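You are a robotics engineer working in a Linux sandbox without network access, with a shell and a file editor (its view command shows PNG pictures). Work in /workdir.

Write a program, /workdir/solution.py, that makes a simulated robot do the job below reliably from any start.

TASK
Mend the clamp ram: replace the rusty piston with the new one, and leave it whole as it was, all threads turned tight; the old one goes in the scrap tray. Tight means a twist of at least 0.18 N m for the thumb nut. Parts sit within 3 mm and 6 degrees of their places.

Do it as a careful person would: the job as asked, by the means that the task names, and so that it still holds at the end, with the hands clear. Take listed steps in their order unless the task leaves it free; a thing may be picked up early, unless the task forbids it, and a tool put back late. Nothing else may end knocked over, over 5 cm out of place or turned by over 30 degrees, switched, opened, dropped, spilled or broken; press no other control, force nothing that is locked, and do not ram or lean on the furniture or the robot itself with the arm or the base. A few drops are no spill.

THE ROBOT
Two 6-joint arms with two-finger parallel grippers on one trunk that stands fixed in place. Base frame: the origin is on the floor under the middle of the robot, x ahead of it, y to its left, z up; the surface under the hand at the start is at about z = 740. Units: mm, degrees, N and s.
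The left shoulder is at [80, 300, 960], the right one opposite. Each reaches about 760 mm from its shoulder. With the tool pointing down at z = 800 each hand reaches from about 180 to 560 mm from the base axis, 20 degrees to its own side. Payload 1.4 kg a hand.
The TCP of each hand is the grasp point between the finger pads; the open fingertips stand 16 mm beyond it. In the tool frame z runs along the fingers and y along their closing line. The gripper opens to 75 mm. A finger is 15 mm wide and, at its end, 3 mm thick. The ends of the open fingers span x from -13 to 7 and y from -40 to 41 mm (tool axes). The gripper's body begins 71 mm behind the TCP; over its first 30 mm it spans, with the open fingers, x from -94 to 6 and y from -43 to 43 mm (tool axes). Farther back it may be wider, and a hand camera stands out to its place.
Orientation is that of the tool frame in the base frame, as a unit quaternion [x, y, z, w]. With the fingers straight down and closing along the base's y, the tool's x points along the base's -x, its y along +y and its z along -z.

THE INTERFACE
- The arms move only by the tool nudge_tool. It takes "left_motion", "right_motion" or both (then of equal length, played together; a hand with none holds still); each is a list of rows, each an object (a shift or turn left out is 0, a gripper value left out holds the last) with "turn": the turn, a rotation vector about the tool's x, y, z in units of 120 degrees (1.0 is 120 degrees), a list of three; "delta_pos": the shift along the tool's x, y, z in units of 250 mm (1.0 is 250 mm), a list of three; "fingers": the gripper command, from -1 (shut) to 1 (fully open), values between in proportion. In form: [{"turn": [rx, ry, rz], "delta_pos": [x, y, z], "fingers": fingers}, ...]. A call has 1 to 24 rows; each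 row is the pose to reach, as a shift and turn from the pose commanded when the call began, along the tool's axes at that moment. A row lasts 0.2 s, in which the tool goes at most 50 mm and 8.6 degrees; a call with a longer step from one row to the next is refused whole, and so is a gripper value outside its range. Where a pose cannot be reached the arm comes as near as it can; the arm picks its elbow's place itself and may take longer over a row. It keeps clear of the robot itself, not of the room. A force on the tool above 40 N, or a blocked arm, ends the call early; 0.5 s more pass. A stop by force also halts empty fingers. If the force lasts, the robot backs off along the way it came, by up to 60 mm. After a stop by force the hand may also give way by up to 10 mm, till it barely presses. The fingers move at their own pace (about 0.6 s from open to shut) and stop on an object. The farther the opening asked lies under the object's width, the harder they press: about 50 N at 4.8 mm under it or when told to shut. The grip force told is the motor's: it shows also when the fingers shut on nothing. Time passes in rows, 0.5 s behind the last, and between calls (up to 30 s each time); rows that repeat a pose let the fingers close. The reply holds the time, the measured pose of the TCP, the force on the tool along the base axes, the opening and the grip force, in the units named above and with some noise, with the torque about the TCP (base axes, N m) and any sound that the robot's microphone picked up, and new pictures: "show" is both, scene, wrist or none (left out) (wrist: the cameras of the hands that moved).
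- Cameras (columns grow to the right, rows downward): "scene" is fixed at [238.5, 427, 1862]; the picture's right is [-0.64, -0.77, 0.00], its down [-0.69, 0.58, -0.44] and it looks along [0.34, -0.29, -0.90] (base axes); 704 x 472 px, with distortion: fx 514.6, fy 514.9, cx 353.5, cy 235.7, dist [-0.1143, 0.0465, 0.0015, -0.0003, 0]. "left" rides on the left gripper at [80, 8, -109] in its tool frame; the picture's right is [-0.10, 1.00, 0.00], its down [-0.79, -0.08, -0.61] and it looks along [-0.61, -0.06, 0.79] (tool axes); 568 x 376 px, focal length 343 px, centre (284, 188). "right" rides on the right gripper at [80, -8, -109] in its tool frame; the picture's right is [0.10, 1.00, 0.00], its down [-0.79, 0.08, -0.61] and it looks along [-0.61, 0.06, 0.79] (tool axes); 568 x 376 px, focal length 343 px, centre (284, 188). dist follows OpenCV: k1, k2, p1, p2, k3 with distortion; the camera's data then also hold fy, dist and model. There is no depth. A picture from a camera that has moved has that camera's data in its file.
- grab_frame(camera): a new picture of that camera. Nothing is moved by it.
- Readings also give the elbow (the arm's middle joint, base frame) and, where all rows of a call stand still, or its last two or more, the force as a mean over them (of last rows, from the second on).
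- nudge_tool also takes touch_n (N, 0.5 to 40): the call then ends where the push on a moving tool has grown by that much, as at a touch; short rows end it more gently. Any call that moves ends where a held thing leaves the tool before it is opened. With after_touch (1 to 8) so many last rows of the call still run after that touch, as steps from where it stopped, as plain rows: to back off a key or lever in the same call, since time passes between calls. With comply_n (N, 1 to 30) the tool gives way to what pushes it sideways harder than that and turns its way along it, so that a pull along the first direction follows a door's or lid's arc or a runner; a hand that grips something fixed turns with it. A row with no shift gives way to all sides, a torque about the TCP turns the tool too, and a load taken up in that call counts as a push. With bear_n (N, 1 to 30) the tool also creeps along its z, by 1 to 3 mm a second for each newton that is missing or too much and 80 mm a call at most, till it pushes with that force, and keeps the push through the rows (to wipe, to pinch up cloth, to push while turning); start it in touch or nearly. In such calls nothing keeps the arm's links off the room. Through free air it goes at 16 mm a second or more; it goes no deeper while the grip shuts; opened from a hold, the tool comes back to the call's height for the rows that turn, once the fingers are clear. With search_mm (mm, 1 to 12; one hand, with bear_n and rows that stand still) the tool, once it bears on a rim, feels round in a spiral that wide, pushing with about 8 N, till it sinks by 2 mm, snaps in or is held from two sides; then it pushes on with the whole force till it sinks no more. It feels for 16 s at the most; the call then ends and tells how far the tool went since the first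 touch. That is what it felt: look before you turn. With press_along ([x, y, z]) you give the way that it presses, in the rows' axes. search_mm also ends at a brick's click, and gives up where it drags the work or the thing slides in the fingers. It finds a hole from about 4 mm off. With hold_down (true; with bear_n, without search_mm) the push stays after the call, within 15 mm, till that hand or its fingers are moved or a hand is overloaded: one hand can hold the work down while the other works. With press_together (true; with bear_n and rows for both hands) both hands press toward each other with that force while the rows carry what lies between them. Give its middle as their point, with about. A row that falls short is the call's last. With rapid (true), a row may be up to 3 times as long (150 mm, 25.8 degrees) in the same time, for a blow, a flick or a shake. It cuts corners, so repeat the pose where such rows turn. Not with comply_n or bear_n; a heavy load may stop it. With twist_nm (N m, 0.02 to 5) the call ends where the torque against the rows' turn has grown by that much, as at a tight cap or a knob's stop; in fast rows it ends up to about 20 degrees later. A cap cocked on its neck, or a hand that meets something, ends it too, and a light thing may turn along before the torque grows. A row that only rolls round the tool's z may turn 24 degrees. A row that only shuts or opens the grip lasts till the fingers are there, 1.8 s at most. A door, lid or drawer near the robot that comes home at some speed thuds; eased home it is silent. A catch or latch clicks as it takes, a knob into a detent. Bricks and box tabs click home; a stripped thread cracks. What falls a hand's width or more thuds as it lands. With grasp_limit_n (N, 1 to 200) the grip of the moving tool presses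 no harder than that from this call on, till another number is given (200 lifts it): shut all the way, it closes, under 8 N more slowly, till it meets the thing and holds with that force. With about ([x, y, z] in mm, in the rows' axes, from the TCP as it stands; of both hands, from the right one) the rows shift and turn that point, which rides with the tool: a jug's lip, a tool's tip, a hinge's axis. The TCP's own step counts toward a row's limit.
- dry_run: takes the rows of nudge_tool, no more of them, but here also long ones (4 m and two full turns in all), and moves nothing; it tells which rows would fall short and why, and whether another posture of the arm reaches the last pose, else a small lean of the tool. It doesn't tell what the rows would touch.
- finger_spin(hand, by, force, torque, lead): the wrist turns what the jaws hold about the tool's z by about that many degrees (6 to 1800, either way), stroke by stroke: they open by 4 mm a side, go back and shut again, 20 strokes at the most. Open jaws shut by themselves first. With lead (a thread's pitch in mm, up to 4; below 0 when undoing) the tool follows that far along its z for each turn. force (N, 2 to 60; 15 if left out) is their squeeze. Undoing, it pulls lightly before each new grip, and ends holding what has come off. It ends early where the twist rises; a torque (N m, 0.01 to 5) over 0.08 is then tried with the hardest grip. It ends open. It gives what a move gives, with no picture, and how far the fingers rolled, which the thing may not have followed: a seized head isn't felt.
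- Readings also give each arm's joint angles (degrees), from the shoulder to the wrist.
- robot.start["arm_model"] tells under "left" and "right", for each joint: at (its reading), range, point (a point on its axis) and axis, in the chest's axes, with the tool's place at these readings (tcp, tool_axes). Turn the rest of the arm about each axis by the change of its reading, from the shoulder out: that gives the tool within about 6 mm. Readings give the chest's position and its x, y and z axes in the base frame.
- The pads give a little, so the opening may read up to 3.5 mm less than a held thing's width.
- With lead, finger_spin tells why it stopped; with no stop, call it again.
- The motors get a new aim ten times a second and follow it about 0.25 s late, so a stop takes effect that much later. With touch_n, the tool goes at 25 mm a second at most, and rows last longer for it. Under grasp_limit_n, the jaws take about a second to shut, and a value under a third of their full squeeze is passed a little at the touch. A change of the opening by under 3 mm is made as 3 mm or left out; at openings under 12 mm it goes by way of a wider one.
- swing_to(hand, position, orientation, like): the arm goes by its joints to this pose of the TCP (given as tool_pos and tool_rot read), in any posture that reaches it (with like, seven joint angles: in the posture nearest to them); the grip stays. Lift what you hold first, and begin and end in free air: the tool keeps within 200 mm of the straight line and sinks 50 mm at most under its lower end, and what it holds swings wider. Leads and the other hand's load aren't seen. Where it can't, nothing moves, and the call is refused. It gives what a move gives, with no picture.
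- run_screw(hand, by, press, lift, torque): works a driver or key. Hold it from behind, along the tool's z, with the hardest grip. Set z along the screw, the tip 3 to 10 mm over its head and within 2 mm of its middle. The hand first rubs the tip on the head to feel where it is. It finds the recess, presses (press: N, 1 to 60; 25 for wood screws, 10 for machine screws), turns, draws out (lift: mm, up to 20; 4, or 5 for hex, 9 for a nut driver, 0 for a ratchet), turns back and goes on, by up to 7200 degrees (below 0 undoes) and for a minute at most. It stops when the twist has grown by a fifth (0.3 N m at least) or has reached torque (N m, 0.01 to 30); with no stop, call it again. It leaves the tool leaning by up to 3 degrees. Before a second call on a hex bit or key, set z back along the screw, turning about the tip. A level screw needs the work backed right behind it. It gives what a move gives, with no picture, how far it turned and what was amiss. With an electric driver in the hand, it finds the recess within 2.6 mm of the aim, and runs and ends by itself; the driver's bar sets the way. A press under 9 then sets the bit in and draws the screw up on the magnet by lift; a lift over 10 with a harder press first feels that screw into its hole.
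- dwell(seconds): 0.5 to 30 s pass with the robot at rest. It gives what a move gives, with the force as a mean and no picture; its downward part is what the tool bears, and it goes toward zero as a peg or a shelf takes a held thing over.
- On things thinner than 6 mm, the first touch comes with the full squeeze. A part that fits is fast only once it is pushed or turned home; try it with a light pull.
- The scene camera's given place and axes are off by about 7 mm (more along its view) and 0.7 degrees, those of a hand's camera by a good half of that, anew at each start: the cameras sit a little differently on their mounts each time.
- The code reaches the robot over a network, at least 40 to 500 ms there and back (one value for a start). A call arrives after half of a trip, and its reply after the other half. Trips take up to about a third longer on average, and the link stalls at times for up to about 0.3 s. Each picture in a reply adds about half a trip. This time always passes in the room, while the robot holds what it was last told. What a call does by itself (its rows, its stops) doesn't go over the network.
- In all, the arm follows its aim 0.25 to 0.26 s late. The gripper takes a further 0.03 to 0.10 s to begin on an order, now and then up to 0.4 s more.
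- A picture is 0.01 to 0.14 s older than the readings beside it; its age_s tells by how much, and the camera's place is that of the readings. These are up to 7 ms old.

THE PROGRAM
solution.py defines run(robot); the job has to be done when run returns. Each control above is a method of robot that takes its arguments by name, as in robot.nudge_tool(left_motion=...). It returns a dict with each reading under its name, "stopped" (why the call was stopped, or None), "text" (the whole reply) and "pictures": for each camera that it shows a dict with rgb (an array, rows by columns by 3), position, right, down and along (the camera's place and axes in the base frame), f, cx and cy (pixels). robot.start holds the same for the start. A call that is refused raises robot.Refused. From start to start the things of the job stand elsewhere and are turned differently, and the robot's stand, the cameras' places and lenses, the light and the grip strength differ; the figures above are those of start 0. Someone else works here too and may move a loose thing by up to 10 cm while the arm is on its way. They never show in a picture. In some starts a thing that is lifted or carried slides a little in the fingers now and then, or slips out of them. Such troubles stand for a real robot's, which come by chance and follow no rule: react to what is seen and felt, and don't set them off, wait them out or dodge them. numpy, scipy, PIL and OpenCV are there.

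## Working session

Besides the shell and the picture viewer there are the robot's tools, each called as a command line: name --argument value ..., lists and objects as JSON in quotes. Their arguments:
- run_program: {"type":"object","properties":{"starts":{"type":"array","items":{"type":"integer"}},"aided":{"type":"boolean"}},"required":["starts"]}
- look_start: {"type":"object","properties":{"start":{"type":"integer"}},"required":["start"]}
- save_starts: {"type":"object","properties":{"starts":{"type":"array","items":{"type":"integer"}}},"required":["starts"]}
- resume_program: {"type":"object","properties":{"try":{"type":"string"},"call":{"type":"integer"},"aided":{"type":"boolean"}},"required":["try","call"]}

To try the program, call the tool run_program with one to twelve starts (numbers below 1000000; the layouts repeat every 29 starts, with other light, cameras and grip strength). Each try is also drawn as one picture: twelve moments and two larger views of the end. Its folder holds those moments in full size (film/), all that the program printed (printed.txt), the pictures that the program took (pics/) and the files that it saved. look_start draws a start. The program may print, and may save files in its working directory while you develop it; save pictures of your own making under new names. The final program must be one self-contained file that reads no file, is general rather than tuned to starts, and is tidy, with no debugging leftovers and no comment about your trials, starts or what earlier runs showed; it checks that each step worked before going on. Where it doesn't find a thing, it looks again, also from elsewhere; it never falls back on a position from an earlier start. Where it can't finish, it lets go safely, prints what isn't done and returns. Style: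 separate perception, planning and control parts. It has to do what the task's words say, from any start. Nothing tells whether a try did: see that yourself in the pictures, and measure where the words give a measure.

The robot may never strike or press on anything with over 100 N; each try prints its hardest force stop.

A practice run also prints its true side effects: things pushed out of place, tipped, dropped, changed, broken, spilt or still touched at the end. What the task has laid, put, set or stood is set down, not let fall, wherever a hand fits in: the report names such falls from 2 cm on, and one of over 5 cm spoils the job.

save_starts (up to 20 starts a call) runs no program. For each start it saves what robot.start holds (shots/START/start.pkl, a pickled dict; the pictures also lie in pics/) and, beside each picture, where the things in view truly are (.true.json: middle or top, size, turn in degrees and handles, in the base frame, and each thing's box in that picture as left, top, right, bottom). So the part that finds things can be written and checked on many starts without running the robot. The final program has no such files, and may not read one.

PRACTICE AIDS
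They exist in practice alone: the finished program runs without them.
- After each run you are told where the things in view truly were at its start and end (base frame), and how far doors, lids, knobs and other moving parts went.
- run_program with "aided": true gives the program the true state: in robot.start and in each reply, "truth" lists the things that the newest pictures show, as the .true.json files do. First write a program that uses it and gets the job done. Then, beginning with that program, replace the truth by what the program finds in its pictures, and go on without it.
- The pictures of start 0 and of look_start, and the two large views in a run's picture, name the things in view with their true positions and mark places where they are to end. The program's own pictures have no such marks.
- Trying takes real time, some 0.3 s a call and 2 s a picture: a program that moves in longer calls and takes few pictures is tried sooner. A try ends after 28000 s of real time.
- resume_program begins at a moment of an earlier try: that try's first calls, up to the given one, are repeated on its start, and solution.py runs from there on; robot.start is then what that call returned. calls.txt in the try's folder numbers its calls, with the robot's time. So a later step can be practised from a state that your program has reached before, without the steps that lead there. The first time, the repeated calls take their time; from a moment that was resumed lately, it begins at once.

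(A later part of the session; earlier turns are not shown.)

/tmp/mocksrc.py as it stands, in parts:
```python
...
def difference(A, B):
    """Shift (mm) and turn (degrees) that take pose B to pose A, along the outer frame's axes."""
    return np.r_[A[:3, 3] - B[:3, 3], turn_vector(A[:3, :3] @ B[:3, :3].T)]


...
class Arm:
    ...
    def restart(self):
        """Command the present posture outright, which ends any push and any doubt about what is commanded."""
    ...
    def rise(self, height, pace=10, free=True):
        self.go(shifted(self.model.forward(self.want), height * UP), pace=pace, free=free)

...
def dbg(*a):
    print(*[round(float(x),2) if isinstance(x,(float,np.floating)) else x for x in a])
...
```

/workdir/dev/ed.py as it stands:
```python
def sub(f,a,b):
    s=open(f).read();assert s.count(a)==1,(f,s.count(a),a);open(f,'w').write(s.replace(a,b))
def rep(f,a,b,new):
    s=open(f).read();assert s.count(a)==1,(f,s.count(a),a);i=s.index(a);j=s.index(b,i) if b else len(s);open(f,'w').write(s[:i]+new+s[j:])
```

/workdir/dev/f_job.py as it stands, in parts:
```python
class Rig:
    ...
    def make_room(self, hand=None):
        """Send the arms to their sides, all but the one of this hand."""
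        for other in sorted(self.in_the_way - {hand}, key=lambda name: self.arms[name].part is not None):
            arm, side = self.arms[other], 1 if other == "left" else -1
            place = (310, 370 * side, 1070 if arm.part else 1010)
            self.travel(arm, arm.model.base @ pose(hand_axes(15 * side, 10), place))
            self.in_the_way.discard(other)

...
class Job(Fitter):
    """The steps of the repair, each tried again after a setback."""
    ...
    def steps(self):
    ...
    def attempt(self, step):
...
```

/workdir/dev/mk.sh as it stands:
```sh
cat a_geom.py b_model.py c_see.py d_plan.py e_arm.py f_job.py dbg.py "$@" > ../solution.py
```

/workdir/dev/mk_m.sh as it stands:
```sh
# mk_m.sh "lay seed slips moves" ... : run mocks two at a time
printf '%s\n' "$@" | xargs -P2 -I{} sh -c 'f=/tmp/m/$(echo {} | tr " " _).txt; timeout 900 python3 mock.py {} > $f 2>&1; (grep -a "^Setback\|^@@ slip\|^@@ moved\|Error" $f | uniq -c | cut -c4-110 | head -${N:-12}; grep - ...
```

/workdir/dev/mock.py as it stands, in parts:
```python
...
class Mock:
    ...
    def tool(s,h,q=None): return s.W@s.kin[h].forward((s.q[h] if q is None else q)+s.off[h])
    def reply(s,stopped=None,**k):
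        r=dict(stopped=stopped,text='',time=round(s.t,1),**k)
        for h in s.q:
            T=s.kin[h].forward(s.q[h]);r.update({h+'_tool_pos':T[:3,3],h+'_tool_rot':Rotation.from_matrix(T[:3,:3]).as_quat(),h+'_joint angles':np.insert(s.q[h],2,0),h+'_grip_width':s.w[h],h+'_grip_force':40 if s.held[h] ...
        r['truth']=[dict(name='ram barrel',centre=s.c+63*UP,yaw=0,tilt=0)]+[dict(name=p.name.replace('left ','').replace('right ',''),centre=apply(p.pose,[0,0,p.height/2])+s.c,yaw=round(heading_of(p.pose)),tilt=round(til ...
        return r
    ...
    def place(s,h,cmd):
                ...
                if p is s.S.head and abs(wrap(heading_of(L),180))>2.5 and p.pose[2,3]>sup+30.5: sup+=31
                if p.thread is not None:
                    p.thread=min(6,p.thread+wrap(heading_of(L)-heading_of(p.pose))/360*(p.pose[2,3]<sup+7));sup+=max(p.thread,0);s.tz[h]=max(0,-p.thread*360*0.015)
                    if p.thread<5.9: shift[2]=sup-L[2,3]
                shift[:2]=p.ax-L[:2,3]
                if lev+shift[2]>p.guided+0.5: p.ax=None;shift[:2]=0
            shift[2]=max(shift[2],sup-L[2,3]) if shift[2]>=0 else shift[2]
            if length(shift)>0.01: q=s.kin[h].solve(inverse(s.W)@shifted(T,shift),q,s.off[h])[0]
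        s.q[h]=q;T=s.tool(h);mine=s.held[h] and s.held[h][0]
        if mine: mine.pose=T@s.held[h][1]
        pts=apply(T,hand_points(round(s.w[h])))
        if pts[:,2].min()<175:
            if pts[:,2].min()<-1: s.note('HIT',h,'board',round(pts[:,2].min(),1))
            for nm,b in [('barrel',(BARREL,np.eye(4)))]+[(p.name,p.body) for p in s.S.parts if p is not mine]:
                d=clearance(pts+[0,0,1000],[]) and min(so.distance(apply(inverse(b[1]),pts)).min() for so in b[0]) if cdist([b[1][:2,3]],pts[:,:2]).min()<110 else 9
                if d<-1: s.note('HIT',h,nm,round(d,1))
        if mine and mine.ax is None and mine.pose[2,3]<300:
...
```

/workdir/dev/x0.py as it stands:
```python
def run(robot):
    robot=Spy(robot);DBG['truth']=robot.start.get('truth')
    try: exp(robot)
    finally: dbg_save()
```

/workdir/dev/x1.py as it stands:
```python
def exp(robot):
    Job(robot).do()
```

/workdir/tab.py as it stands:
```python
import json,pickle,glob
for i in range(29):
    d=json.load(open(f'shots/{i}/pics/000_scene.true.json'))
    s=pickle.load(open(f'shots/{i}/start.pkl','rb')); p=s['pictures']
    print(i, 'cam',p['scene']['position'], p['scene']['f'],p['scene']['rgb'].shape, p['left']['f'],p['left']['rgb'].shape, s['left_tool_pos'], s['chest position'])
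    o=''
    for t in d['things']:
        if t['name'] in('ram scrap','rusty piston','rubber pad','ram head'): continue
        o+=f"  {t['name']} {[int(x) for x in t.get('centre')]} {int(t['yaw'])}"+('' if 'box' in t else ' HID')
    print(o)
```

```bash
cd /workdir/dev; for f in 3 17; do grep -av "sag" /tmp/m/${f}_0_0_0.txt | grep -a -m1 -B8 -A8 "@@ HIT" | cut -c1-170; echo; done
```

```text
      true left thumb nut [-10.   309.52  39.37] -100 0 mine [ -9.9 309.6  39.1] -44.93 0.03
   ground 0.0
      settle [ -0.13   0.37 -12.25   0.03  -0.     0.  ]
[89] 202.1 l nudge 2   p [-11.  308.5  40.7] F [0. 0. 0.] Tz 0.0 w 24.85 40  
      settle [-0.43  0.07 -0.35  0.18 -0.39  0.26]
[90] 205.0 l nudge 10   p [-11.5 308.5  22. ] F [0. 0. 0.] Tz 0.0 w 24.85 40  
   lower [ 0.04  0.01 -0.28  0.   -0.  ] lag [0.04 0.01 9.72]
[91] 206.3 l nudge 2   p [-15.1 307.2  22.2] F [0. 0. 0.] Tz 0.0 w 24.85 40  
@@ HIT left board -2.3
[92] 207.6 l nudge 2  47.4 p [-15.1 307.2  13.9] F [0. 0. 0.] Tz 0.0 w 47.4 0  
[93] 209.9 l nudge 7   p [-11.5 308.5  68.4] F [0. 0. 0.] Tz 0.0 w 47.4 0  
      true left thumb nut [-14.01 308.43   8.86] -101 0 mine [-13.9 308.5   8.5] -45.19 0.0
DONE take off the left thumb nut 209.9 59.4
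[95] 215.5 l nudge 21  39.4 p [ -3.7 -43.1 162.2] F [0. 0. 0.] Tz 0.0 w 39.4 0  
[96]   fit ram 0.94 237
   sight left [-0.02 -0.32 -0.02  0.06 -0.05 -0.12]
      settle [-0.12 -0.11  0.   -0.06  0.03  0.06]

      true rubber pad [ -9.9  149.81  43.06] 15 0 mine [-10.  149.8  43.2] -90.06 0.14
   ground 0.0
      settle [  0.02   0.18 -12.74  -0.09   0.11   0.  ]
[45] 82.5 l nudge 2   p [-13.2 149.8  42.6] F [0. 0. 0.] Tz 0.0 w 32.85 40  
      settle [-0.53  0.16 -0.69 -0.08 -0.35  0.  ]
[46] 85.4 l nudge 10   p [-13.9 150.   24.1] F [0. 0. 0.] Tz 0.0 w 32.85 40  
   lower [-0.04  0.03  0.2   0.01 -0.01] lag [-0.04  0.02 10.19]
[47] 86.7 l nudge 2   p [-18.3 149.9  24.5] F [0. 0. 0.] Tz 0.0 w 32.85 40  
@@ HIT left board -1.7
[48] 88.0 l nudge 2 {'grasp_limit_n': 200} 55.4 p [-18.3 149.9  15.3] F [0. 0. 0.] Tz 0.0 w 55.4 0  
[49] 90.5 l nudge 8   p [-13.7 150.   76.3] F [0. 0. 0.] Tz 0.0 w 55.4 0  
[50]   fit ram 0.95 353
   sight left [ 0.05  0.06  0.49 -0.02 -0.01 -0.03]
      true rubber pad [-14.82 149.92  12.5 ] 15 0 mine [-14.8 149.9  12.4] -90.06 0.0
DONE take off the rubber pad 90.5 58.4
[51] 93.7 l nudge 9  39.4 p [ -4.2  46.  162.2] F [0. 0. 0.] Tz 0.0 w 39.4 0  
[52]   fit ram 0.95 499
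```

```bash
cd /workdir/dev; python3 - <<'E'
from ed import *
sub('mock.py',"        s.q[h]=q;T=s.tool(h);mine","        s.q[h]=s.free[h]=q;T=s.tool(h);mine")
E
cat > x6.py <<'E'
def exp(robot):
    job=Job(robot)
    for name,step in job.steps()[:4]:
        job.attempt(step);dbg('DONE',name)
    arm=job.arms['left'];job.make_room()
    for i in range(2):
        a=arm.tool;arm.restart();dbg('restart moved',difference(arm.tool,a),arm.reply['text'][:150])
        arm.rise(-20);dbg('then',difference(arm.tool,a))
E
sh mk.sh x0.py x6.py; (nohup sh mk_m.sh "0 1 0 0" "1 1 0 0" "2 1 0 0" "4 1 0 0" "5 1 0 0" "7 1 0 0" "8 1 0 0" "9 1 0 0" "10 1 0 0" "11 1 0 0" "14 1 0 0" "15 1 0 0" "19 1 0 0" "24 1 0 0" > /tmp/m/batch1.txt 2>&1 &) ; python3 ../tab.py | head -32
```

```text
Traceback (most recent call last):
  File "/workdir/dev/../tab.py", line 3, in <module>
    d=json.load(open(f'shots/{i}/pics/000_scene.true.json'))
                ~~~~^^^^^^^^^^^^^^^^^^^^^^^^^^^^^^^^^^^^^^^
FileNotFoundError: [Errno 2] No such file or directory: 'shots/0/pics/000_scene.true.json'
```

run_program --starts '[58]' --aided true

```text
start 58: the program ran to its end; ended at 115 s after 55 calls; force stops 0; side effects: none; picture: runs/025_start58/film.png
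truly, at the start (base frame, mm): new piston middle [613.0, 127.0, 816.0], turned 170.0 degrees; ram head middle [485.0, 110.0, 852.0], turned -90.0 degrees; rubber pad middle [485.0, 110.0, 908.0], turned -90.0 degrees; thumb nut middle [485.0, 155.0, 871.0], turned -90.0 degrees; thumb nut middle [485.0, 65.0, 871.0], turned -90.0 degrees; rusty piston middle [485.0, 110.0, 846.0], turned -90.0 degrees; ram scrap top [535.0, -190.0, 756.0], turned -90.0 degrees; scrap tray middle [535.0, -190.0, 767.0], turned -90.0 degrees; ram barrel middle [485.0, 110.0, 815.0], turned -90.0 degrees; ram kit board middle [555.0, 110.0, 752.0], turned -90.0 degrees
truly, at the end (base frame, mm): new piston middle [613.0, 127.0, 816.0], turned 170.0 degrees; ram head middle [485.0, 110.0, 852.0], turned -90.0 degrees; rubber pad middle [476.0, 260.0, 764.0], turned -60.0 degrees; thumb nut middle [485.0, 155.0, 871.0], turned -90.0 degrees; thumb nut middle [485.0, 65.0, 871.0], turned -90.0 degrees; rusty piston middle [485.0, 110.0, 846.0], turned -90.0 degrees; ram scrap top [535.0, -190.0, 756.0], turned -90.0 degrees; ram barrel middle [485.0, 110.0, 815.0], turned -90.0 degrees; scrap tray middle [535.0, -190.0, 767.0], turned -90.0 degrees; ram kit board middle [555.0, 110.0, 752.0], turned -90.0 degrees
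22 0.37 0.16 0.11 0.12]
   sight left [ 0.37 -1.3  -1.54 -0.39 -0.31  0.06]
[44]   fit rubber pad 0.86 65 [0.48 0.11 0.94 0.41 0.52 0.98]
   hold change True [-0.14  0.01  0.26  0.   -0.09  0.  ]
      true rubber pad [ -6. 148.  43.] -60.0 0 mine [ -6.6 148.   44.2] -89.87 0.43
   ground 0.0
      settle [ -3.5    2.08 -13.67   0.15   0.4    0.  ]
[45] 99.1 l nudge 2   p [-15.7 149.6  42. ] F [ 0.6 -0.6  1. ] Tz 0.06 w 33.1 10.4  
         sag [-0.13  0.09 -0.2   0.02 -0.19 -0.06]
      settle [ 1.68  1.18 -0.17  0.01 -0.15  0.06]
[46] 101.7 l nudge 10   p [-13.9 150.4  24.7] F [-2.1 -0.3  6.9] Tz -0.0 w 33.1 10.4  
   lower [ 0.3   0.56  0.88 -0.06 -0.02] lag [ 0.28  0.46 10.87]
[47] 102.6 l nudge 2   p [-13.8 150.5  25.2] F [-2.1 -1.7  2.6] Tz 0.04 w 33.1 10.2  
[48] 103.8 l nudge 2 {'grasp_limit_n': 200} 55.4 p [-13.6 151.   25.1] F [-0.9 -0.8  1.5] Tz 0.04 w 55.1 0.1  
[49] 105.7 l nudge 7   p [-15.1 151.5  65.6] F [ 1.2 -1.1 -0.8] Tz 0.04 w 55.1 0.0  
         sag [-0.08 -0.1  -0.28  0.07 -0.2  -0.07]
[50]   fit ram 0.6 208 [0.31 0.22 0.31 0.16 0.11 0.14]
   sight left [ 0.07  0.29  0.15 -0.14 -0.1   0.02]
[50]   fit rubber pad 0.86 96 [0.42 0.08 0.59 0.37 0.38 9.97]
      true rubber pad [ -9. 150.  12.] -60.0 0 mine [ -8.9 150.2  12.8] -89.81 0.0
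DONE take off the rubber pad
[51] 110.4 l nudge 12   p [-178.9  259.   267.4] F [3.4 1.3 1.1] Tz 0.08 w 55.1 0.0  
         sag [ 0.04 -0.01 -0.02  0.08 -0.05  0.07]
[52] 111.2 l restart 0   p [-179.4  258.8  267.1] F [ 0.5  0.3 -0.7] Tz -0.03 w 55.1 0.1  
         sag [ 0.    0.04 -0.1   0.09 -0.08  0.05]
restart moved [-0.51 -0.4  -0.31  0.04  0.07 -0.04] time: 111.2
left_tool_pos: [306.8, 367.7, 1016.9]
left_tool_rot: [-0.132, 0.987, 0.009, 0.094]
left_contact_force: [0.5, 0.3, -0.7]
left_torque: [0.02
[53] 112.5 l nudge 4   p [-179.1  258.1  247.6] F [3.2 0.8 2.3] Tz -0.03 w 55.1 0.0  
         sag [-0.04  0.04 -0.05  0.05 -0.01  0.05]
then [ -0.34  -0.83 -19.84  -0.09   0.01  -0.08]
[54] 113.3 l restart 0   p [-179.1  258.5  247.6] F [0.7 0.3 0.8] Tz -0.01 w 55.1 0.1  
         sag [-0.05  0.01 -0.02  0.04 -0.03  0.05]
restart moved [ 0.12  0.11  0.    0.04  0.04 -0.  ] time: 113.3
left_tool_pos: [307.3, 367.2, 997.4]
left_tool_rot: [-0.131, 0.987, 0.008, 0.094]
left_contact_force: [0.7, 0.3, 0.8]
left_torque: [0.04, 
[55] 114.7 l nudge 4   p [-179.   258.4  228.9] F [1.  0.9 3.1] Tz -0.01 w 55.1 0.0  
         sag [-0.06 -0.05  0.29 -0.25 -0.03  0.03]
then [  0.25   0.06 -18.71   0.01   0.14   0.  ]
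```

```bash
cd /workdir; python3 tab.py | head -32
sleep 420; cat /tmp/m/batch1.txt
```

```text
0 cam [ 238.5  427.  1862. ] 514.6 (472, 704, 3) 342.7 (376, 568, 3) [396.9, 301.5, 884.6] [-0.0, 0.1, 960.0]
  new piston [613, 127, 816] 170  thumb nut [485, 155, 871] -90  thumb nut [485, 65, 871] -90  scrap tray [535, -190, 767] -90  ram barrel [485, 110, 815] -90  ram kit board [555, 110, 752] -90
1 cam [ 133.9 -159.8 1831.6] 408.7 (472, 704, 3) 342.7 (376, 568, 3) [397.4, 301.0, 885.4] [0.2, -0.1, 960.0]
  new piston [331, 247, 816] -20  thumb nut [335, 155, 871] -90  thumb nut [335, 65, 871] -90  scrap tray [385, -190, 767] -90  ram barrel [335, 110, 815] -90  ram kit board [405, 110, 752] -90  ram leaflet [695, 352, 873] -85
2 cam [  70.5  887.8 1535. ] 548.9 (472, 704, 3) 342.7 (376, 568, 3) [401.4, 300.8, 889.5] [0.0, -0.1, 959.9]
  new piston [381, 267, 816] 61  thumb nut [385, 65, 871] -90  scrap tray [435, -190, 767] -90  ram barrel [385, 110, 815] -90  ram kit board [455, 110, 752] -90  ram leaflet [738, 479, 873] -85
3 cam [  31.5  820.2 1510. ] 548.1 (472, 704, 3) 342.7 (376, 568, 3) [393.3, 299.6, 888.0] [-0.1, -0.0, 960.0]
  new piston [464, 341, 816] 48  thumb nut [435, 155, 871] -90  thumb nut [435, 65, 871] -90  scrap tray [485, -190, 767] -90  ram barrel [435, 110, 815] -90  ram kit board [505, 110, 752] -90  ram leaflet [793, 430, 873] -88
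4 cam [  79.9  483.  2190.9] 567.0 (472, 704, 3) 342.7 (376, 568, 3) [399.8, 303.0, 885.1] [-0.1, -0.0, 959.8]
  new piston [446, 345, 816] -125  thumb nut [435, 155, 871] -90  thumb nut [435, 65, 871] -90  scrap tray [485, -190, 767] -90  ram barrel [435, 110, 815] -90  ram kit board [505, 110, 752] -90  ram leaflet [797, 449, 873] -88
5 cam [ -74.3  912.5 1433.2] 546.0 (472, 704, 3) 342.7 (376, 568, 3) [397.8, 298.4, 885.5] [0.0, -0.1, 959.9]
  new piston [456, 311, 816] -132  thumb nut [335, 155, 871] -90  thumb nut [335, 65, 871] -90  scrap tray [385, -190, 767] -90  ram barrel [335, 110, 815] -90  ram kit board [405, 110, 752] -90  ram leaflet [707, 456, 873] -90
6 cam [ 154.2  -12.  1874.2] 535.5 (472, 704, 3) 342.7 (376, 568, 3) [398.2, 300.9, 884.8] [-0.1, -0.1, 960.1]
  new piston [531, 249, 816] -172  thumb nut [485, 155, 871] -90  thumb nut [485, 65, 871] -90  scrap tray [535, -190, 767] -90  ram barrel [485, 110, 815] -90  ram kit board [555, 110, 752] -90
7 cam [  75.1  348.  2199.9] 567.0 (472, 704, 3) 342.7 (376, 568, 3) [393.0, 302.8, 889.4] [0.0, 0.1, 960.1]
  new piston [445, 220, 816] 91  thumb nut [435, 55, 871] -90  thumb nut [435, -35, 871] -90  scrap tray [485, -290, 767] -90  ram barrel [435, 10, 815] -90  ram kit board [505, 10, 752] -90  ram leaflet [800, 362, 873] -95
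8 cam [  58.   267.3 2254.2] 567.0 (472, 704, 3) 342.7 (376, 568, 3) [396.9, 303.3, 884.5] [-0.1, -0.0, 959.9]
  new piston [529, 94, 816] 23  thumb nut [435, 205, 871] -90  thumb nut [435, 115, 871] -90  ram barrel [435, 160, 815] -90  scrap tray [485, -140, 767] -90  ram kit board [505, 160, 752] -90  ram leaflet [802, 487, 873] -94
9 cam [ 206.5  221.9 1888.4] 547.9 (472, 704, 3) 342.7 (376, 568, 3) [395.7, 300.9, 886.4] [0.1, -0.2, 960.0]
  new piston [634, 366, 816] -108  thumb nut [485, 205, 871] -90  thumb nut [485, 115, 871] -90  ram barrel [485, 160, 815] -90  scrap tray [535, -140, 767] -90  ram kit board [555, 160, 752] -90
10 cam [ 160.1 1146.5 1710.3] 567.0 (472, 704, 3) 342.7 (376, 568, 3) [396.3, 298.9, 891.5] [-0.1, 0.1, 960.0]
  new piston [567, 155, 816] 2  thumb nut [435, 155, 871] -90 HID  thumb nut [435, 65, 871] -90  scrap tray [485, -190, 767] -90  ram barrel [435, 110, 815] -90  ram kit board [505, 110, 752] -90  ram leaflet [795, 369, 873] -96
11 cam [  38.3  980.8 1436. ] 567.0 (472, 704, 3) 342.7 (376, 568, 3) [398.1, 299.9, 884.9] [0.1, -0.3, 960.1]
  new piston [329, 282, 816] -12  thumb nut [385, 205, 871] -90  thumb nut [385, 115, 871] -90  ram barrel [385, 160, 815] -90  ram kit board [455, 160, 752] -90  scrap tray [435, -140, 767] -90  ram leaflet [749, 458, 873] -95
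12 cam [  64.9  108.5 1876.6] 567.0 (472, 704, 3) 342.7 (376, 568, 3) [398.3, 297.0, 885.8] [-0.1, 0.0, 960.1]
  new piston [537, 231, 816] 134  thumb nut [385, 155, 871] -90  thumb nut [385, 65, 871] -90  scrap tray [435, -190, 767] -90  ram barrel [385, 110, 815] -90  ram kit board [455, 110, 752] -90  ram leaflet [746, 418, 873] -93
13 cam [ -55.2 -438.9 1582.4] 539.1 (472, 704, 3) 342.7 (376, 568, 3) [396.3, 300.6, 885.5] [-0.0, 0.1, 959.8]
  new piston [501, 199, 816] -4  thumb nut [435, 55, 871] -90  thumb nut [435, -35, 871] -90  scrap tray [485, -290, 767] -90  ram barrel [435, 10, 815] -90  ram kit board [505, 10, 752] -90  ram leaflet [782, 291, 873] -89
14 cam [  94.6  242.  1828. ] 512.8 (472, 704, 3) 342.7 (376, 568, 3) [396.6, 297.0, 885.1] [0.0, -0.1, 960.0]
  new piston [501, 216, 816] -117  thumb nut [435, 105, 871] -90  thumb nut [435, 15, 871] -90  scrap tray [485, -240, 767] -90  ram barrel [435, 60, 815] -90  ram kit board [505, 60, 752] -90  ram leaflet [794, 377, 873] -87
15 cam [ 250.2  206.5 1875.1] 514.3 (472, 704, 3) 342.7 (376, 568, 3) [396.6, 299.7, 885.3] [-0.2, -0.1, 960.0]
  new piston [464, 206, 816] -41  thumb nut [435, 105, 871] -90  thumb nut [435, 15, 871] -90  scrap tray [485, -240, 767] -90  ram barrel [435, 60, 815] -90  ram kit board [505, 60, 752] -90  ram leaflet [801, 358, 873] -89
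RESULT ['0', '1', '0', '0'] [485. 110.] OK sim 935 cpu 103 {}
RESULT ['1', '1', '0', '0'] [335. 110.] OK sim 908 cpu 104 {}
RESULT ['2', '1', '0', '0'] [385. 110.] OK sim 912 cpu 119 {}
RESULT ['4', '1', '0', '0'] [435. 110.] OK sim 943 cpu 122 {}
RESULT ['5', '1', '0', '0'] [335. 110.] OK sim 916 cpu 106 {}
RESULT ['7', '1', '0', '0'] [435.  10.] OK sim 953 cpu 107 {}
RESULT ['8', '1', '0', '0'] [435. 160.] OK sim 947 cpu 105 {}
RESULT ['9', '1', '0', '0'] [485. 160.] OK sim 953 cpu 104 {}
RESULT ['10', '1', '0', '0'] [435. 110.] OK sim 935 cpu 109 {}
RESULT ['11', '1', '0', '0'] [385. 160.] OK sim 926 cpu 136 {}
RESULT ['14', '1', '0', '0'] [435.  60.] OK sim 926 cpu 141 {}
Exception ignored on flushing sys.stdout:
BrokenPipeError: [Errno 32] Broken pipe
```

```bash
cd /workdir/dev; sleep 60; tail -3 /tmp/m/batch1.txt; timeout 510 sh mk_m.sh "12 2 1 1 new" "9 2 1 1 rusty" "0 2 2 1 nut" "13 2 2 1 head" "1 2 2 1 pad" "24 2 1 1 new"
```

```text
RESULT ['11', '1', '0', '0'] [385. 160.] OK sim 926 cpu 136 {}
RESULT ['14', '1', '0', '0'] [435.  60.] OK sim 926 cpu 141 {}
RESULT ['15', '1', '0', '0'] [435.  60.] OK sim 926 cpu 130 {}
   1 @@ moved new piston [121.5   97.66   0.  ]
RESULT ['12', '2', '1', '1', 'new'] [385. 110.] OK sim 896 cpu 189 {}
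   1 @@ moved ram head [-17.39 317.11   0.  ]
   1 Setback: the rusty piston slipped out of the fingers
   1 Setback: the ram head is not where it was
RESULT ['9', '2', '1', '1', 'rusty'] [485. 160.] OK sim 988 cpu 207 {}
   1 @@ slip ram head 4 -> [ -9.97 351.6    0.  ] 0
   1 Setback: the ram head slipped out of the fingers
   1 @@ moved left thumb nut [-67.37 195.19   0.  ]
   1 @@ slip ram head 26 -> [-21.78 326.83   0.  ] 0
   1 Setback: the ram head slipped out of the fingers
   1 Setback: the left thumb nut is not where it was
RESULT ['13', '2', '2', '1', 'head'] [435.  10.] OK sim 973 cpu 166 {'HIT left ram head': 155}
   1 @@ slip left thumb nut 9 -> [-10.28 229.61   0.  ] 0
   1 Setback: the left thumb nut slipped out of the fingers
   1 @@ slip right thumb nut 188 -> [ 99.49 -28.55   0.  ] 0
   1 Setback: the right thumb nut slipped out of the fingers
   1 @@ moved right thumb nut [114.75 -65.86   0.  ]
RESULT ['0', '2', '2', '1', 'nut'] [485. 110.] OK sim 1024 cpu 198 {'HIT left left thumb nut': 275}
   1 @@ moved new piston [127.27  77.56   0.  ]
RESULT ['24', '2', '1', '1', 'new'] [385.  10.] OK sim 933 cpu 120 {}
```

```bash
cd /workdir/dev; for f in 13_2_2_1_head 0_2_2_1_nut; do grep -av "sag" /tmp/m/${f}.txt | grep -a -m1 -B7 -A4 "@@ HIT" | cut -c1-170; echo; done; grep -a "^Setback\|^@@\|DONE\|RESULT" /tmp/m/1_2_2_1_pad.txt | uniq -c | head -30; ps aux | grep mock.py | head
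```

```text
      true ram head [ -9.97 351.46  41.15] 105 0 mine [ -9.9 350.2  41. ] 105.13 0.21
   ground 0.0
      settle [ -0.07  -0.27 -12.63  -0.2   -0.08  -0.13]
[154] 359.6 l nudge 2   p [-14.9 348.6  39.6] F [0. 0. 0.] Tz 0.0 w 49.1 40  
      settle [ 0.02 -0.   -0.61 -0.07 -0.15 -0.4 ]
@@ slip ram head 4 -> [ -9.97 351.6    0.  ] 0
[155] 362.5 l nudge 10   p [-14.8 349.   25.4] F [0. 0. 0.] Tz 0.0 w 0 40 the held thing left the tool 
@@ HIT left ram head -6.8
[156] 362.5 l restart 0   p [-14.8 349.   25.4] F [0. 0. 0.] Tz 0.0 w 0 40  
Setback: the ram head slipped out of the fingers
@@ HIT left ram head -6.8
[157] 362.5 l restart 0   p [-14.8 349.   25.4] F [0. 0. 0.] Tz 0.0 w 0 40  

      settle [-1.52  0.84 -0.01  0.03  0.28 -0.02]
[272] 556.2 l nudge 6   p [-11.7 230.1  22.6] F [0. 0. 0.] Tz 0.0 w 47.4 0  
      true left thumb nut [ -9.89 230.31   8.86] 171 0 mine [-10.3 230.8   8.8] -89.99 0.0
      settle [-0.7   0.79 -0.63  0.01  0.15  0.1 ]
[274] 558.0 l nudge 2  0 p [-11.7 230.   22.6] F [0. 0. 0.] Tz 0.0 w 24.85 40  
@@ slip left thumb nut 9 -> [-10.28 229.61   0.  ] 0
[275] 559.9 l nudge 5   p [-12.  230.   31.4] F [0. 0. 0.] Tz 0.0 w 0 40 the held thing left the tool 
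@@ HIT left left thumb nut -2.4
[276] 559.9 l restart 0   p [-12.  230.   31.4] F [0. 0. 0.] Tz 0.0 w 0 40  
Setback: the left thumb nut slipped out of the fingers
@@ HIT left left thumb nut -2.4
[277] 559.9 l restart 0   p [-12.  230.   31.4] F [0. 0. 0.] Tz 0.0 w 0 40  

      1 DONE find the ram 45.4 27.9
      1 DONE find the scrap tray 49.4 54.7
      1 DONE find the new piston 63.0 57.9
      1 Setback: the rubber pad slipped out of the fingers
      1 DONE take off the rubber pad 102.5 57.9
      1 DONE take off the left thumb nut 217.4 57.9
      1 DONE take off the right thumb nut 334.1 57.9
      1 DONE take off the ram head 371.5 57.9
      1 DONE put the rusty piston in the scrap tray 374.7 417.5
      1 DONE fit the new piston 471.2 444.3
      1 @@ moved left thumb nut [112.95 205.31   0.  ]
      1 DONE fit the ram head 537.6 507.8
      1 Setback: the left thumb nut is not where it was
      1 DONE fit the left thumb nut 584.4 543.0
      1 DONE run down the left thumb nut 667.2 543.0
      1 DONE fit the right thumb nut 706.5 543.0
      1 DONE run down the right thumb nut 781.7 543.0
      1 DONE tighten the thumb nuts 895.1 543.0
agent     6282  0.0  0.0   7696  3320 ?        S    12:31   0:00 timeout 900 python3 mock.py 1 2 2 1 pad
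agent     6326  0.0  0.0   4320  2652 ?        S    12:34   0:00 grep mock.py
```

```bash
cd /workdir/dev; sleep 20; cat /tmp/m/1_2_2_1_pad.txt.s; sh mk.sh x0.py x1.py; mkdir -p v26; cp [a-f]_*.py v26/
```

```text
cat: /tmp/m/1_2_2_1_pad.txt.s: No such file or directory
```

run_program --starts '[87,63,67,71]' --aided true

```text
start 87: the program ran to its end; ended at 1017 s after 538 calls; force stops 0; side effects: none; picture: runs/026_start87/film.png
truly, at the start (base frame, mm): new piston middle [613.0, 127.0, 816.0], turned 170.0 degrees; ram head middle [485.0, 110.0, 852.0], turned -90.0 degrees; rubber pad middle [485.0, 110.0, 908.0], turned -90.0 degrees; thumb nut middle [485.0, 155.0, 871.0], turned -90.0 degrees; thumb nut middle [485.0, 65.0, 871.0], turned -90.0 degrees; rusty piston middle [485.0, 110.0, 846.0], turned -90.0 degrees; ram scrap top [535.0, -190.0, 756.0], turned -90.0 degrees; scrap tray middle [535.0, -190.0, 767.0], turned -90.0 degrees; ram barrel middle [485.0, 110.0, 815.0], turned -90.0 degrees; ram kit board middle [555.0, 110.0, 752.0], turned -90.0 degrees
truly, at the end (base frame, mm): new piston middle [485.0, 110.0, 846.0], turned 179.0 degrees; ram head middle [485.0, 110.0, 853.0], turned -91.0 degrees; rubber pad middle [485.0, 110.0, 908.0], turned -90.0 degrees; thumb nut middle [485.0, 155.0, 872.0], turned 112.0 degrees; thumb nut middle [485.0, 65.0, 871.0], turned -32.0 degrees; rusty piston middle [541.0, -187.0, 820.0], turned -120.0 degrees; ram scrap top [535.0, -190.0, 756.0], turned -90.0 degrees; scrap tray middle [535.0, -190.0, 767.0], turned -90.0 degrees; ram barrel middle [485.0, 110.0, 815.0], turned -90.0 degrees
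 Tz 0.02 w 33.2 11.4  
   lower [ 3.03 -1.08 -3.07 -0.36 -0.89] lag [ 2.51 -1.1   6.43]
[529] 1005.1 l nudge 2   p [ -3.9   4.  166.7] F [-5.1  2.2 -1.6] Tz 0.06 w 33.2 11.4  
[530]   fit ram 0.69 257 [0.2  0.15 0.22 0.08 0.09 0.12]
   sight left [-0.11 -0.67  0.36  0.    0.29 -0.41]
[530]   fit rubber pad 0.81 63 [0.61 0.17 1.05 0.45 0.56 1.02]
   hold change True [-0.42  0.38  0.26 -0.02  0.01  0.02]
      true rubber pad [  0.   0. 157.] -91.0 2 mine [  2.7  -1.5 154.1] -119.96 0.92
   INSERTED [ 2.92 -1.59 -2.7   0.68 -0.88]
[531] 1006.9 l nudge 2   p [ -4.3   2.7 166.9] F [-2.6  1.  -0. ] Tz -0.02 w 33.2 12.4  
[532] 1008.2 l nudge 2 {'grasp_limit_n': 200} 55.4 p [ -4.2   2.9 167. ] F [-0.   0.2  0.4] Tz 0.02 w 55.1 0.0  
[533] 1010.2 l nudge 7   p [ -4.    3.2 211.5] F [-6.   1.9 -2.4] Tz 0.02 w 55.1 0.1  
         sag [-0.07  0.15 -0.67  0.4  -0.09 -0.  ]
[534]   fit ram 0.74 217 [0.3  0.16 0.31 0.08 0.14 0.14]
   sight left [-0.46  0.21 -0.08  0.11 -0.5   0.18]
[534]   fit rubber pad 0.93 104 [0.37 0.25 0.57 0.4  0.42 1.  ]
   LEVEL rubber pad 0.3
      true rubber pad [  0.   0. 156.] -90.0 0 mine [  0.    0.  156.8] 0.0 0.0
DONE fit the rubber pad 1010.2 553.0
CHECKPOINT 1 call 534
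[535] 1012.8 l nudge 6   p [-98.7  42.7 262.1] F [ 6.8 -3.2  3.7] Tz -0.06 w 55.1 0.3  
         sag [-0.03  0.07 -0.46  0.31 -0.    0.07]
[536]   fit ram 0.7 496 [0.5  0.37 0.33 0.08 0.1  0.1 ]
   sight left [-0.28  1.47  0.79 -0.03  0.02 -0.2 ]
[536]   fit ram head 0.81 120 [0.55 0.33 0.73 0.61 0.47 0.42]
   LEVEL ram head 0
      true ram head [  0.   0. 101.] -91.0 0 mine [  0.    0.  100.4] 0.0 0.0
[536]   fit left thumb nut 0.79 68 [0.85 0.36 1.04 0.89 0.81 1.  ]
   LEVEL left thumb nut 0.28
      true left thumb nut [  0.  45. 120.] 112.0 0 mine [  0.   45.  119.7] 0.0 0.0
[536]   fit right thumb nut 0.78 75 [0.75 0.58 0.9  0.83 0.79 1.  ]
   LEVEL right thumb nut 0
      true right thumb nut [  0. -45. 119.] -32.0 0 mine [  0.  -45.  119.7] 0.0 0.0
[536]   fit rubber pad 0.88 85 [0.75 0.4  0.94 0.6  0.71 1.  ]
   LEVEL rubber pad 0.27
      true rubber pad [  0.   0. 156.] -90.0 0 mine [  0.    0.  156.8] 0.0 0.0
DONE check the ram 1012.8 553.0
CHECKPOINT 0 call 536
[537] 1014.8 l restart 0   p [-99.3  43.1 262.6] F [-3.7  2.1 -2.5] Tz -0.0 w 55.1 0.1  
         sag [-0.02  0.07 -0.4   0.14  0.    0.06]
[538] 1017.2 l nudge 9   p [-180.7  262.   265. ] F [ 2.7 -1.1  2.3] Tz 0.04 w 55.1 0.0  
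         sag [-0.03  0.02  0.03  0.05 -0.25 -0.12]
The ram is mended.

start 63: the program ran to its end; ended at 1017 s after 512 calls; force stops 0; side effects: none; picture: runs/026_start63/film.png
truly, at the start (base frame, mm): new piston middle [456.0, 311.0, 816.0], turned -132.0 degrees; ram head middle [335.0, 110.0, 852.0], turned -90.0 degrees; rubber pad middle [335.0, 110.0, 908.0], turned -90.0 degrees; thumb nut middle [335.0, 155.0, 871.0], turned -90.0 degrees; thumb nut middle [335.0, 65.0, 871.0], turned -90.0 degrees; rusty piston middle [335.0, 110.0, 846.0], turned -90.0 degrees; ram scrap top [385.0, -190.0, 756.0], turned -90.0 degrees; scrap tray middle [385.0, -190.0, 767.0], turned -90.0 degrees; ram barrel middle [335.0, 110.0, 815.0], turned -90.0 degrees; ram kit board middle [405.0, 110.0, 752.0], turned -90.0 degrees; ram leaflet middle [707.0, 456.0, 873.0], turned -90.0 degrees
truly, at the end (base frame, mm): new piston middle [336.0, 110.0, 846.0], turned -163.0 degrees; ram head middle [336.0, 110.0, 853.0], turned -90.0 degrees; rubber pad middle [335.0, 110.0, 908.0], turned -76.0 degrees; thumb nut middle [336.0, 155.0, 872.0], turned -80.0 degrees; thumb nut middle [335.0, 65.0, 871.0], turned 74.0 degrees; rusty piston middle [381.0, -190.0, 820.0], turned -135.0 degrees; ram scrap top [385.0, -190.0, 756.0], turned -90.0 degrees; scrap tray middle [385.0, -190.0, 767.0], turned -90.0 degrees; ram barrel middle [335.0, 110.0, 815.0], turned -90.0 degrees; ram kit board middle [405.0, 110.0, 752.0], turned -90.0 degrees; ram leaflet middle [707.0, 456.0, 873.0], turned -90.0 degrees
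   1.9  0.1] Tz 0.02 w 55.0 0.0  
[504] 1000.0 l nudge 7   p [ -5.4   1.5 211.3] F [ 0.3  0.8 -1.5] Tz -0.0 w 55.0 0.2  
         sag [-0.08 -0.21 -0.43  0.22 -0.12 -0.06]
[505]   fit ram 0.55 235 [0.23 0.21 0.35 0.1  0.09 0.11]
   sight left [ 1.11  0.28  0.19  0.05  0.75 -0.01]
[505]   fit rubber pad 0.48 48 [0.43 0.32 0.78 0.7  0.61 1.  ]
   LEVEL rubber pad None
      true rubber pad [  0.   0. 156.] -76.0 0 mine [  0.    0.  156.8] 0.0 0.0
Setback: the rubber pad is not seen in its place
[506] 1004.9 l restart 0   p [ -4.5   2.1 211.3] F [-1.6  1.3 -1.7] Tz 0.02 w 55.0 0.2  
         sag [-0.   -0.17 -0.42  0.18 -0.09 -0.03]
[507] 1007.0 l nudge 7   p [-88.3  59.4 264.9] F [ 2.5 -2.5  2.3] Tz 0.05 w 55.0 0.0  
         sag [-0.09 -0.04  0.04  0.17  0.05 -0.28]
[508]   fit ram 0.57 422 [0.59 0.51 0.41 0.1  0.12 0.14]
   sight left [-1.67 -0.78  0.48  0.11 -0.44 -0.06]
[508]   fit rubber pad 0.61 60 [0.73 0.53 0.99 0.66 0.76 1.  ]
[508]   fit rubber pad 0.39 39 [0.78 0.58 1.07 0.82 0.91 1.  ]
[508]   fit rubber pad 0.37 37 [0.78 0.58 1.07 0.82 0.91 1.  ]
[508]   fit rubber pad 0.29 29 [0.8  0.61 1.09 0.87 0.95 1.  ]
   LEVEL rubber pad 0
DONE fit the rubber pad 1007.0 546.2
CHECKPOINT 1 call 508
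[509] 1011.8 l nudge 1   p [-88.1  61.  262.4] F [-1.9 -0.2  1.5] Tz 0.1 w 55.0 0.0  
         sag [-0.16 -0.14  0.27  0.11 -0.02 -0.23]
[510]   fit ram 0.6 459 [0.52 0.46 0.37 0.09 0.11 0.13]
   sight left [-0.19  0.6   0.53 -0.06 -0.1  -0.05]
[510]   fit ram head 0.71 109 [0.61 0.45 0.99 0.57 0.61 0.36]
   LEVEL ram head 0
      true ram head [  1.   0. 101.] -90.0 0 mine [  0.    0.  100.4] 0.0 0.0
[510]   fit left thumb nut 0.54 51 [0.81 0.47 1.14 0.92 0.85 1.  ]
   LEVEL left thumb nut 0.17
      true left thumb nut [  1.  45. 120.] -80.0 0 mine [  0.   45.  119.7] 0.0 0.0
[510]   fit right thumb nut 0.59 58 [0.66 0.72 0.9  0.83 0.84 1.  ]
   LEVEL right thumb nut 0
      true right thumb nut [  0. -45. 119.] 74.0 0 mine [  0.  -45.  119.7] 0.0 0.0
[510]   fit rubber pad 0.58 58 [0.72 0.53 0.98 0.67 0.75 1.  ]
   LEVEL rubber pad 0
      true rubber pad [  0.   0. 156.] -76.0 0 mine [  0.    0.  156.8] 0.0 0.0
DONE check the ram 1011.8 546.2
CHECKPOINT 0 call 510
[511] 1013.7 l restart 0   p [-88.9  60.1 263. ] F [ 0.4 -0.3  1.7] Tz 0.02 w 55.0 0.1  
         sag [-0.2  -0.16  0.35  0.04 -0.03 -0.24]
[512] 1016.5 l nudge 11   p [-22.4 254.8 251.9] F [-2.7 -1.7 -1.6] Tz -0.06 w 55.0 0.0  
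         sag [-0.21 -0.14 -0.44  0.06 -0.11 -0.03]
The ram is mended.

start 67: the program ran to its end; ended at 996 s after 529 calls; force stops 0; side effects: none; picture: runs/026_start67/film.png
truly, at the start (base frame, mm): new piston middle [634.0, 366.0, 816.0], turned -108.0 degrees; ram head middle [485.0, 160.0, 852.0], turned -90.0 degrees; rubber pad middle [485.0, 160.0, 908.0], turned -90.0 degrees; thumb nut middle [485.0, 205.0, 871.0], turned -90.0 degrees; thumb nut middle [485.0, 115.0, 871.0], turned -90.0 degrees; ram scrap top [535.0, -140.0, 756.0], turned -90.0 degrees; ram barrel middle [485.0, 160.0, 815.0], turned -90.0 degrees; scrap tray middle [535.0, -140.0, 767.0], turned -90.0 degrees; ram kit board middle [555.0, 160.0, 752.0], turned -90.0 degrees
truly, at the end (base frame, mm): new piston middle [485.0, 160.0, 846.0], turned -126.0 degrees; ram head middle [485.0, 160.0, 852.0], turned -90.0 degrees; rubber pad middle [485.0, 159.0, 908.0], turned -91.0 degrees; thumb nut middle [485.0, 205.0, 871.0], turned 131.0 degrees; thumb nut middle [485.0, 115.0, 871.0], turned 144.0 degrees; rusty piston middle [540.0, -136.0, 820.0], turned -120.0 degrees; ram scrap top [535.0, -140.0, 756.0], turned -90.0 degrees; ram barrel middle [485.0, 160.0, 815.0], turned -90.0 degrees; scrap tray middle [535.0, -140.0, 767.0], turned -90.0 degrees; ram kit board middle [555.0, 160.0, 752.0], turned -90.0 degrees
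ht left [ 0.58 -0.53  0.22  0.32  0.4  -0.21]
[521]   fit rubber pad 0.51 37 [0.46 0.18 0.82 0.53 0.53 1.04]
[521]   fit rubber pad 0.51 37 [0.66 0.21 1.22 0.74 0.81 0.98]
[521]   fit rubber pad 0.53 39 [0.72 0.26 1.23 0.73 0.8  0.98]
[521]   fit rubber pad 0.51 40 [0.67 0.24 1.26 0.86 1.08 0.98]
[521]   fit rubber pad 0.51 37 [0.68 0.21 1.26 0.73 0.83 0.98]
   hold change True [-0.29  0.25  0.23  0.09  0.08 -0.  ]
      true rubber pad [  0.  -1. 157.] -91.0 1 mine [  2.3  -1.2 155. ] -105.59 1.04
   INSERTED [ 2.54 -1.23 -1.78  0.78 -0.91]
[522] 986.5 l nudge 2   p [ -3.7   0.5 166.7] F [ 1.5 -1.2  0.9] Tz 0.03 w 33.2 11.7  
[523] 987.6 l nudge 2 {'grasp_limit_n': 200} 55.4 p [ -3.    0.4 166.7] F [ 2.4 -0.8  1.3] Tz 0.04 w 55.3 0.1  
[524] 989.6 l nudge 7   p [ -2.7   0.1 209.2] F [-4.1  1.2 -2.5] Tz -0.02 w 55.3 0.0  
         sag [-0.08 -0.64  0.57 -0.53 -0.02 -0.13]
[525]   fit ram 0.69 170 [0.29 0.2  0.27 0.14 0.15 0.15]
   sight left [-0.35  1.1  -0.14 -0.5  -0.18 -0.19]
[525]   fit rubber pad 0.64 70 [0.43 0.21 0.54 0.47 0.49 1.  ]
   LEVEL rubber pad 0
      true rubber pad [  0.  -1. 156.] -91.0 0 mine [  0.    0.  156.8] 0.0 0.0
DONE fit the rubber pad 989.6 578.3
CHECKPOINT 1 call 525
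[526] 992.0 l nudge 6   p [-101.9   32.5  262.9] F [ 4.6 -0.8  1.7] Tz 0.02 w 55.3 0.1  
         sag [-0.05 -0.53  0.57 -0.34  0.06 -0.16]
[527]   fit ram 0.65 450 [0.54 0.45 0.36 0.09 0.11 0.1 ]
   sight left [0.72 0.1  0.95 0.27 0.27 0.14]
[527]   fit ram head 0.8 98 [0.63 0.45 0.85 0.72 0.51 0.49]
   LEVEL ram head 0
      true ram head [  0.   0. 100.] -90.0 0 mine [  0.    0.  100.4] 0.0 0.0
[527]   fit left thumb nut 0.58 41 [0.89 0.39 1.21 0.92 0.9  1.  ]
   LEVEL left thumb nut 0.13
      true left thumb nut [  0.  45. 119.] 131.0 0 mine [  0.   45.  119.7] 0.0 0.0
[527]   fit right thumb nut 0.74 73 [0.77 0.55 0.92 0.84 0.8  1.  ]
   LEVEL right thumb nut 0.18
      true right thumb nut [  0. -45. 119.] 144.0 0 mine [  0.  -45.  119.7] 0.0 0.0
[527]   fit rubber pad 0.7 67 [0.79 0.37 0.99 0.63 0.77 1.  ]
   LEVEL rubber pad 0.32
      true rubber pad [  0.  -1. 156.] -91.0 0 mine [  0.    0.  156.8] 0.0 0.0
DONE check the ram 992.0 578.3
CHECKPOINT 0 call 527
[528] 993.9 l restart 0   p [-101.4   32.5  263. ] F [ 3.3 -0.3  2.7] Tz -0.02 w 55.3 0.1  
         sag [-0.1  -0.46  0.4  -0.15  0.02 -0.21]
[529] 996.4 l nudge 8   p [-190.   216.3  263.1] F [4.8 0.7 3.6] Tz 0.01 w 55.3 0.1  
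         sag [-0.14  0.08  0.11  0.02 -0.48 -0.21]
The ram is mended.

start 71: the program ran to its end; ended at 648 s after 180 calls; force stops 0; side effects: ram head is still touched; picture: runs/026_start71/film.png
truly, at the start (base frame, mm): new piston middle [501.0, 199.0, 816.0], turned -4.0 degrees; ram head middle [435.0, 10.0, 852.0], turned -90.0 degrees; rubber pad middle [435.0, 10.0, 908.0], turned -90.0 degrees; thumb nut middle [435.0, 55.0, 871.0], turned -90.0 degrees; thumb nut middle [435.0, -35.0, 871.0], turned -90.0 degrees; ram scrap top [485.0, -290.0, 756.0], turned -90.0 degrees; scrap tray middle [485.0, -290.0, 767.0], turned -90.0 degrees; ram barrel middle [435.0, 10.0, 815.0], turned -90.0 degrees; ram kit board middle [505.0, 10.0, 752.0], turned -90.0 degrees; ram leaflet middle [782.0, 291.0, 873.0], turned -89.0 degrees
truly, at the end (base frame, mm): new piston middle [501.0, 199.0, 816.0], turned -4.0 degrees; ram head middle [431.0, 10.0, 955.0], turned -90.0 degrees; rubber pad middle [424.0, 159.0, 764.0], turned -135.0 degrees; thumb nut middle [397.0, 180.0, 763.0], turned -121.0 degrees; thumb nut middle [426.0, -161.0, 760.0], turned 134.0 degrees; rusty piston middle [435.0, 10.0, 846.0], turned -88.0 degrees; ram barrel middle [435.0, 10.0, 815.0], turned -90.0 degrees; ram kit board middle [505.0, 10.0, 752.0], turned -90.0 degrees; scrap tray middle [485.0, -290.0, 767.0], turned -90.0 degrees
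58.3  
         sag [ 0.11 -0.78 -0.03 -0.8  -0.4   0.05]
Setback: there is no room for the ram head
[168] 531.0 r restart 0   p [ -4.2  -6.2 221.9] F [ 0.4 -0.6 -2.8] Tz -0.01 w 49.7 58.0  
         sag [ 0.12 -0.79 -0.05 -0.8  -0.39  0.07]
Setback: there is no room for the ram head
[169] 553.0 r restart 0   p [ -4.3  -6.1 221.6] F [ 0.6 -0.4 -1.4] Tz 0.03 w 49.7 57.7  
         sag [ 0.11 -0.81 -0.06 -0.8  -0.39  0.07]
[170] 553.8 r restart 0   p [ -4.3  -6.1 221.6] F [-0.4  0.6 -2.9] Tz 0.03 w 49.7 58.2  
         sag [ 0.12 -0.8  -0.06 -0.79 -0.38  0.03]
Setback: there is no room for the ram head
[171] 572.1 r restart 0   p [ -4.3  -6.  221.5] F [-0.  -0.  -2.8] Tz 0.01 w 49.7 58.1  
         sag [ 0.11 -0.81 -0.06 -0.78 -0.38  0.01]
[172] 572.9 r restart 0   p [ -4.5  -5.8 221.5] F [ 0.4 -0.5 -1.9] Tz 0.04 w 49.7 58.2  
         sag [ 0.09 -0.81 -0.06 -0.78 -0.39  0.04]
Setback: there is no room for the ram head
[173] 590.9 r restart 0   p [ -4.6  -5.6 221.3] F [-0.4  0.6 -1.8] Tz -0.0 w 49.7 57.9  
         sag [ 0.09 -0.82 -0.06 -0.78 -0.37  0.03]
[174] 591.7 r restart 0   p [ -4.6  -5.6 221.3] F [ 0.2  0.  -1.6] Tz -0.0 w 49.7 57.7  
         sag [ 0.09 -0.82 -0.06 -0.78 -0.37  0.03]
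Setback: there is no room for the ram head
[175] 608.6 r restart 0   p [ -4.6  -5.6 221.1] F [ 0.4 -0.4 -2.2] Tz 0.02 w 49.7 58.1  
         sag [ 0.09 -0.83 -0.07 -0.78 -0.36  0.01]
[176] 609.4 r restart 0   p [ -4.8  -5.3 221.1] F [ 2.1  1.4 -1.3] Tz 0.04 w 49.7 58.3  
         sag [ 0.07 -0.83 -0.08 -0.76 -0.36  0.02]
Setback: there is no room for the ram head
[177] 627.8 r restart 0   p [ -4.9  -5.4 220.8] F [ 1.4  0.6 -1.2] Tz -0.01 w 49.7 58.2  
         sag [ 0.05 -0.83 -0.11 -0.75 -0.39  0.02]
[178] 628.6 r restart 0   p [ -4.9  -5.4 220.8] F [ 1.6  0.5 -0.4] Tz -0.01 w 49.7 58.5  
         sag [ 0.05 -0.83 -0.11 -0.75 -0.39  0.02]
Setback: there is no room for the ram head
[179] 647.0 r restart 0   p [ -5.   -5.4 220.6] F [ 1.   0.5 -1.1] Tz -0.01 w 49.7 57.6  
         sag [ 0.06 -0.82 -0.15 -0.73 -0.36 -0.02]
[180] 647.8 r restart 0   p [ -4.9  -5.5 220.2] F [3.7 2.9 0.2] Tz 0.01 w 49.7 58.4  
         sag [ 0.06 -0.81 -0.2  -0.68 -0.39 -0.01]
Setback: there is no room for the ram head
Not done: take off the ram head; put the rusty piston in the scrap tray; fit the new piston; fit the ram head; fit the left thumb nut; run down the left thumb nut; fit the right thumb nut; run down the right thumb nut; tighten the thumb nuts; fit the rubber pad; check the ram
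```

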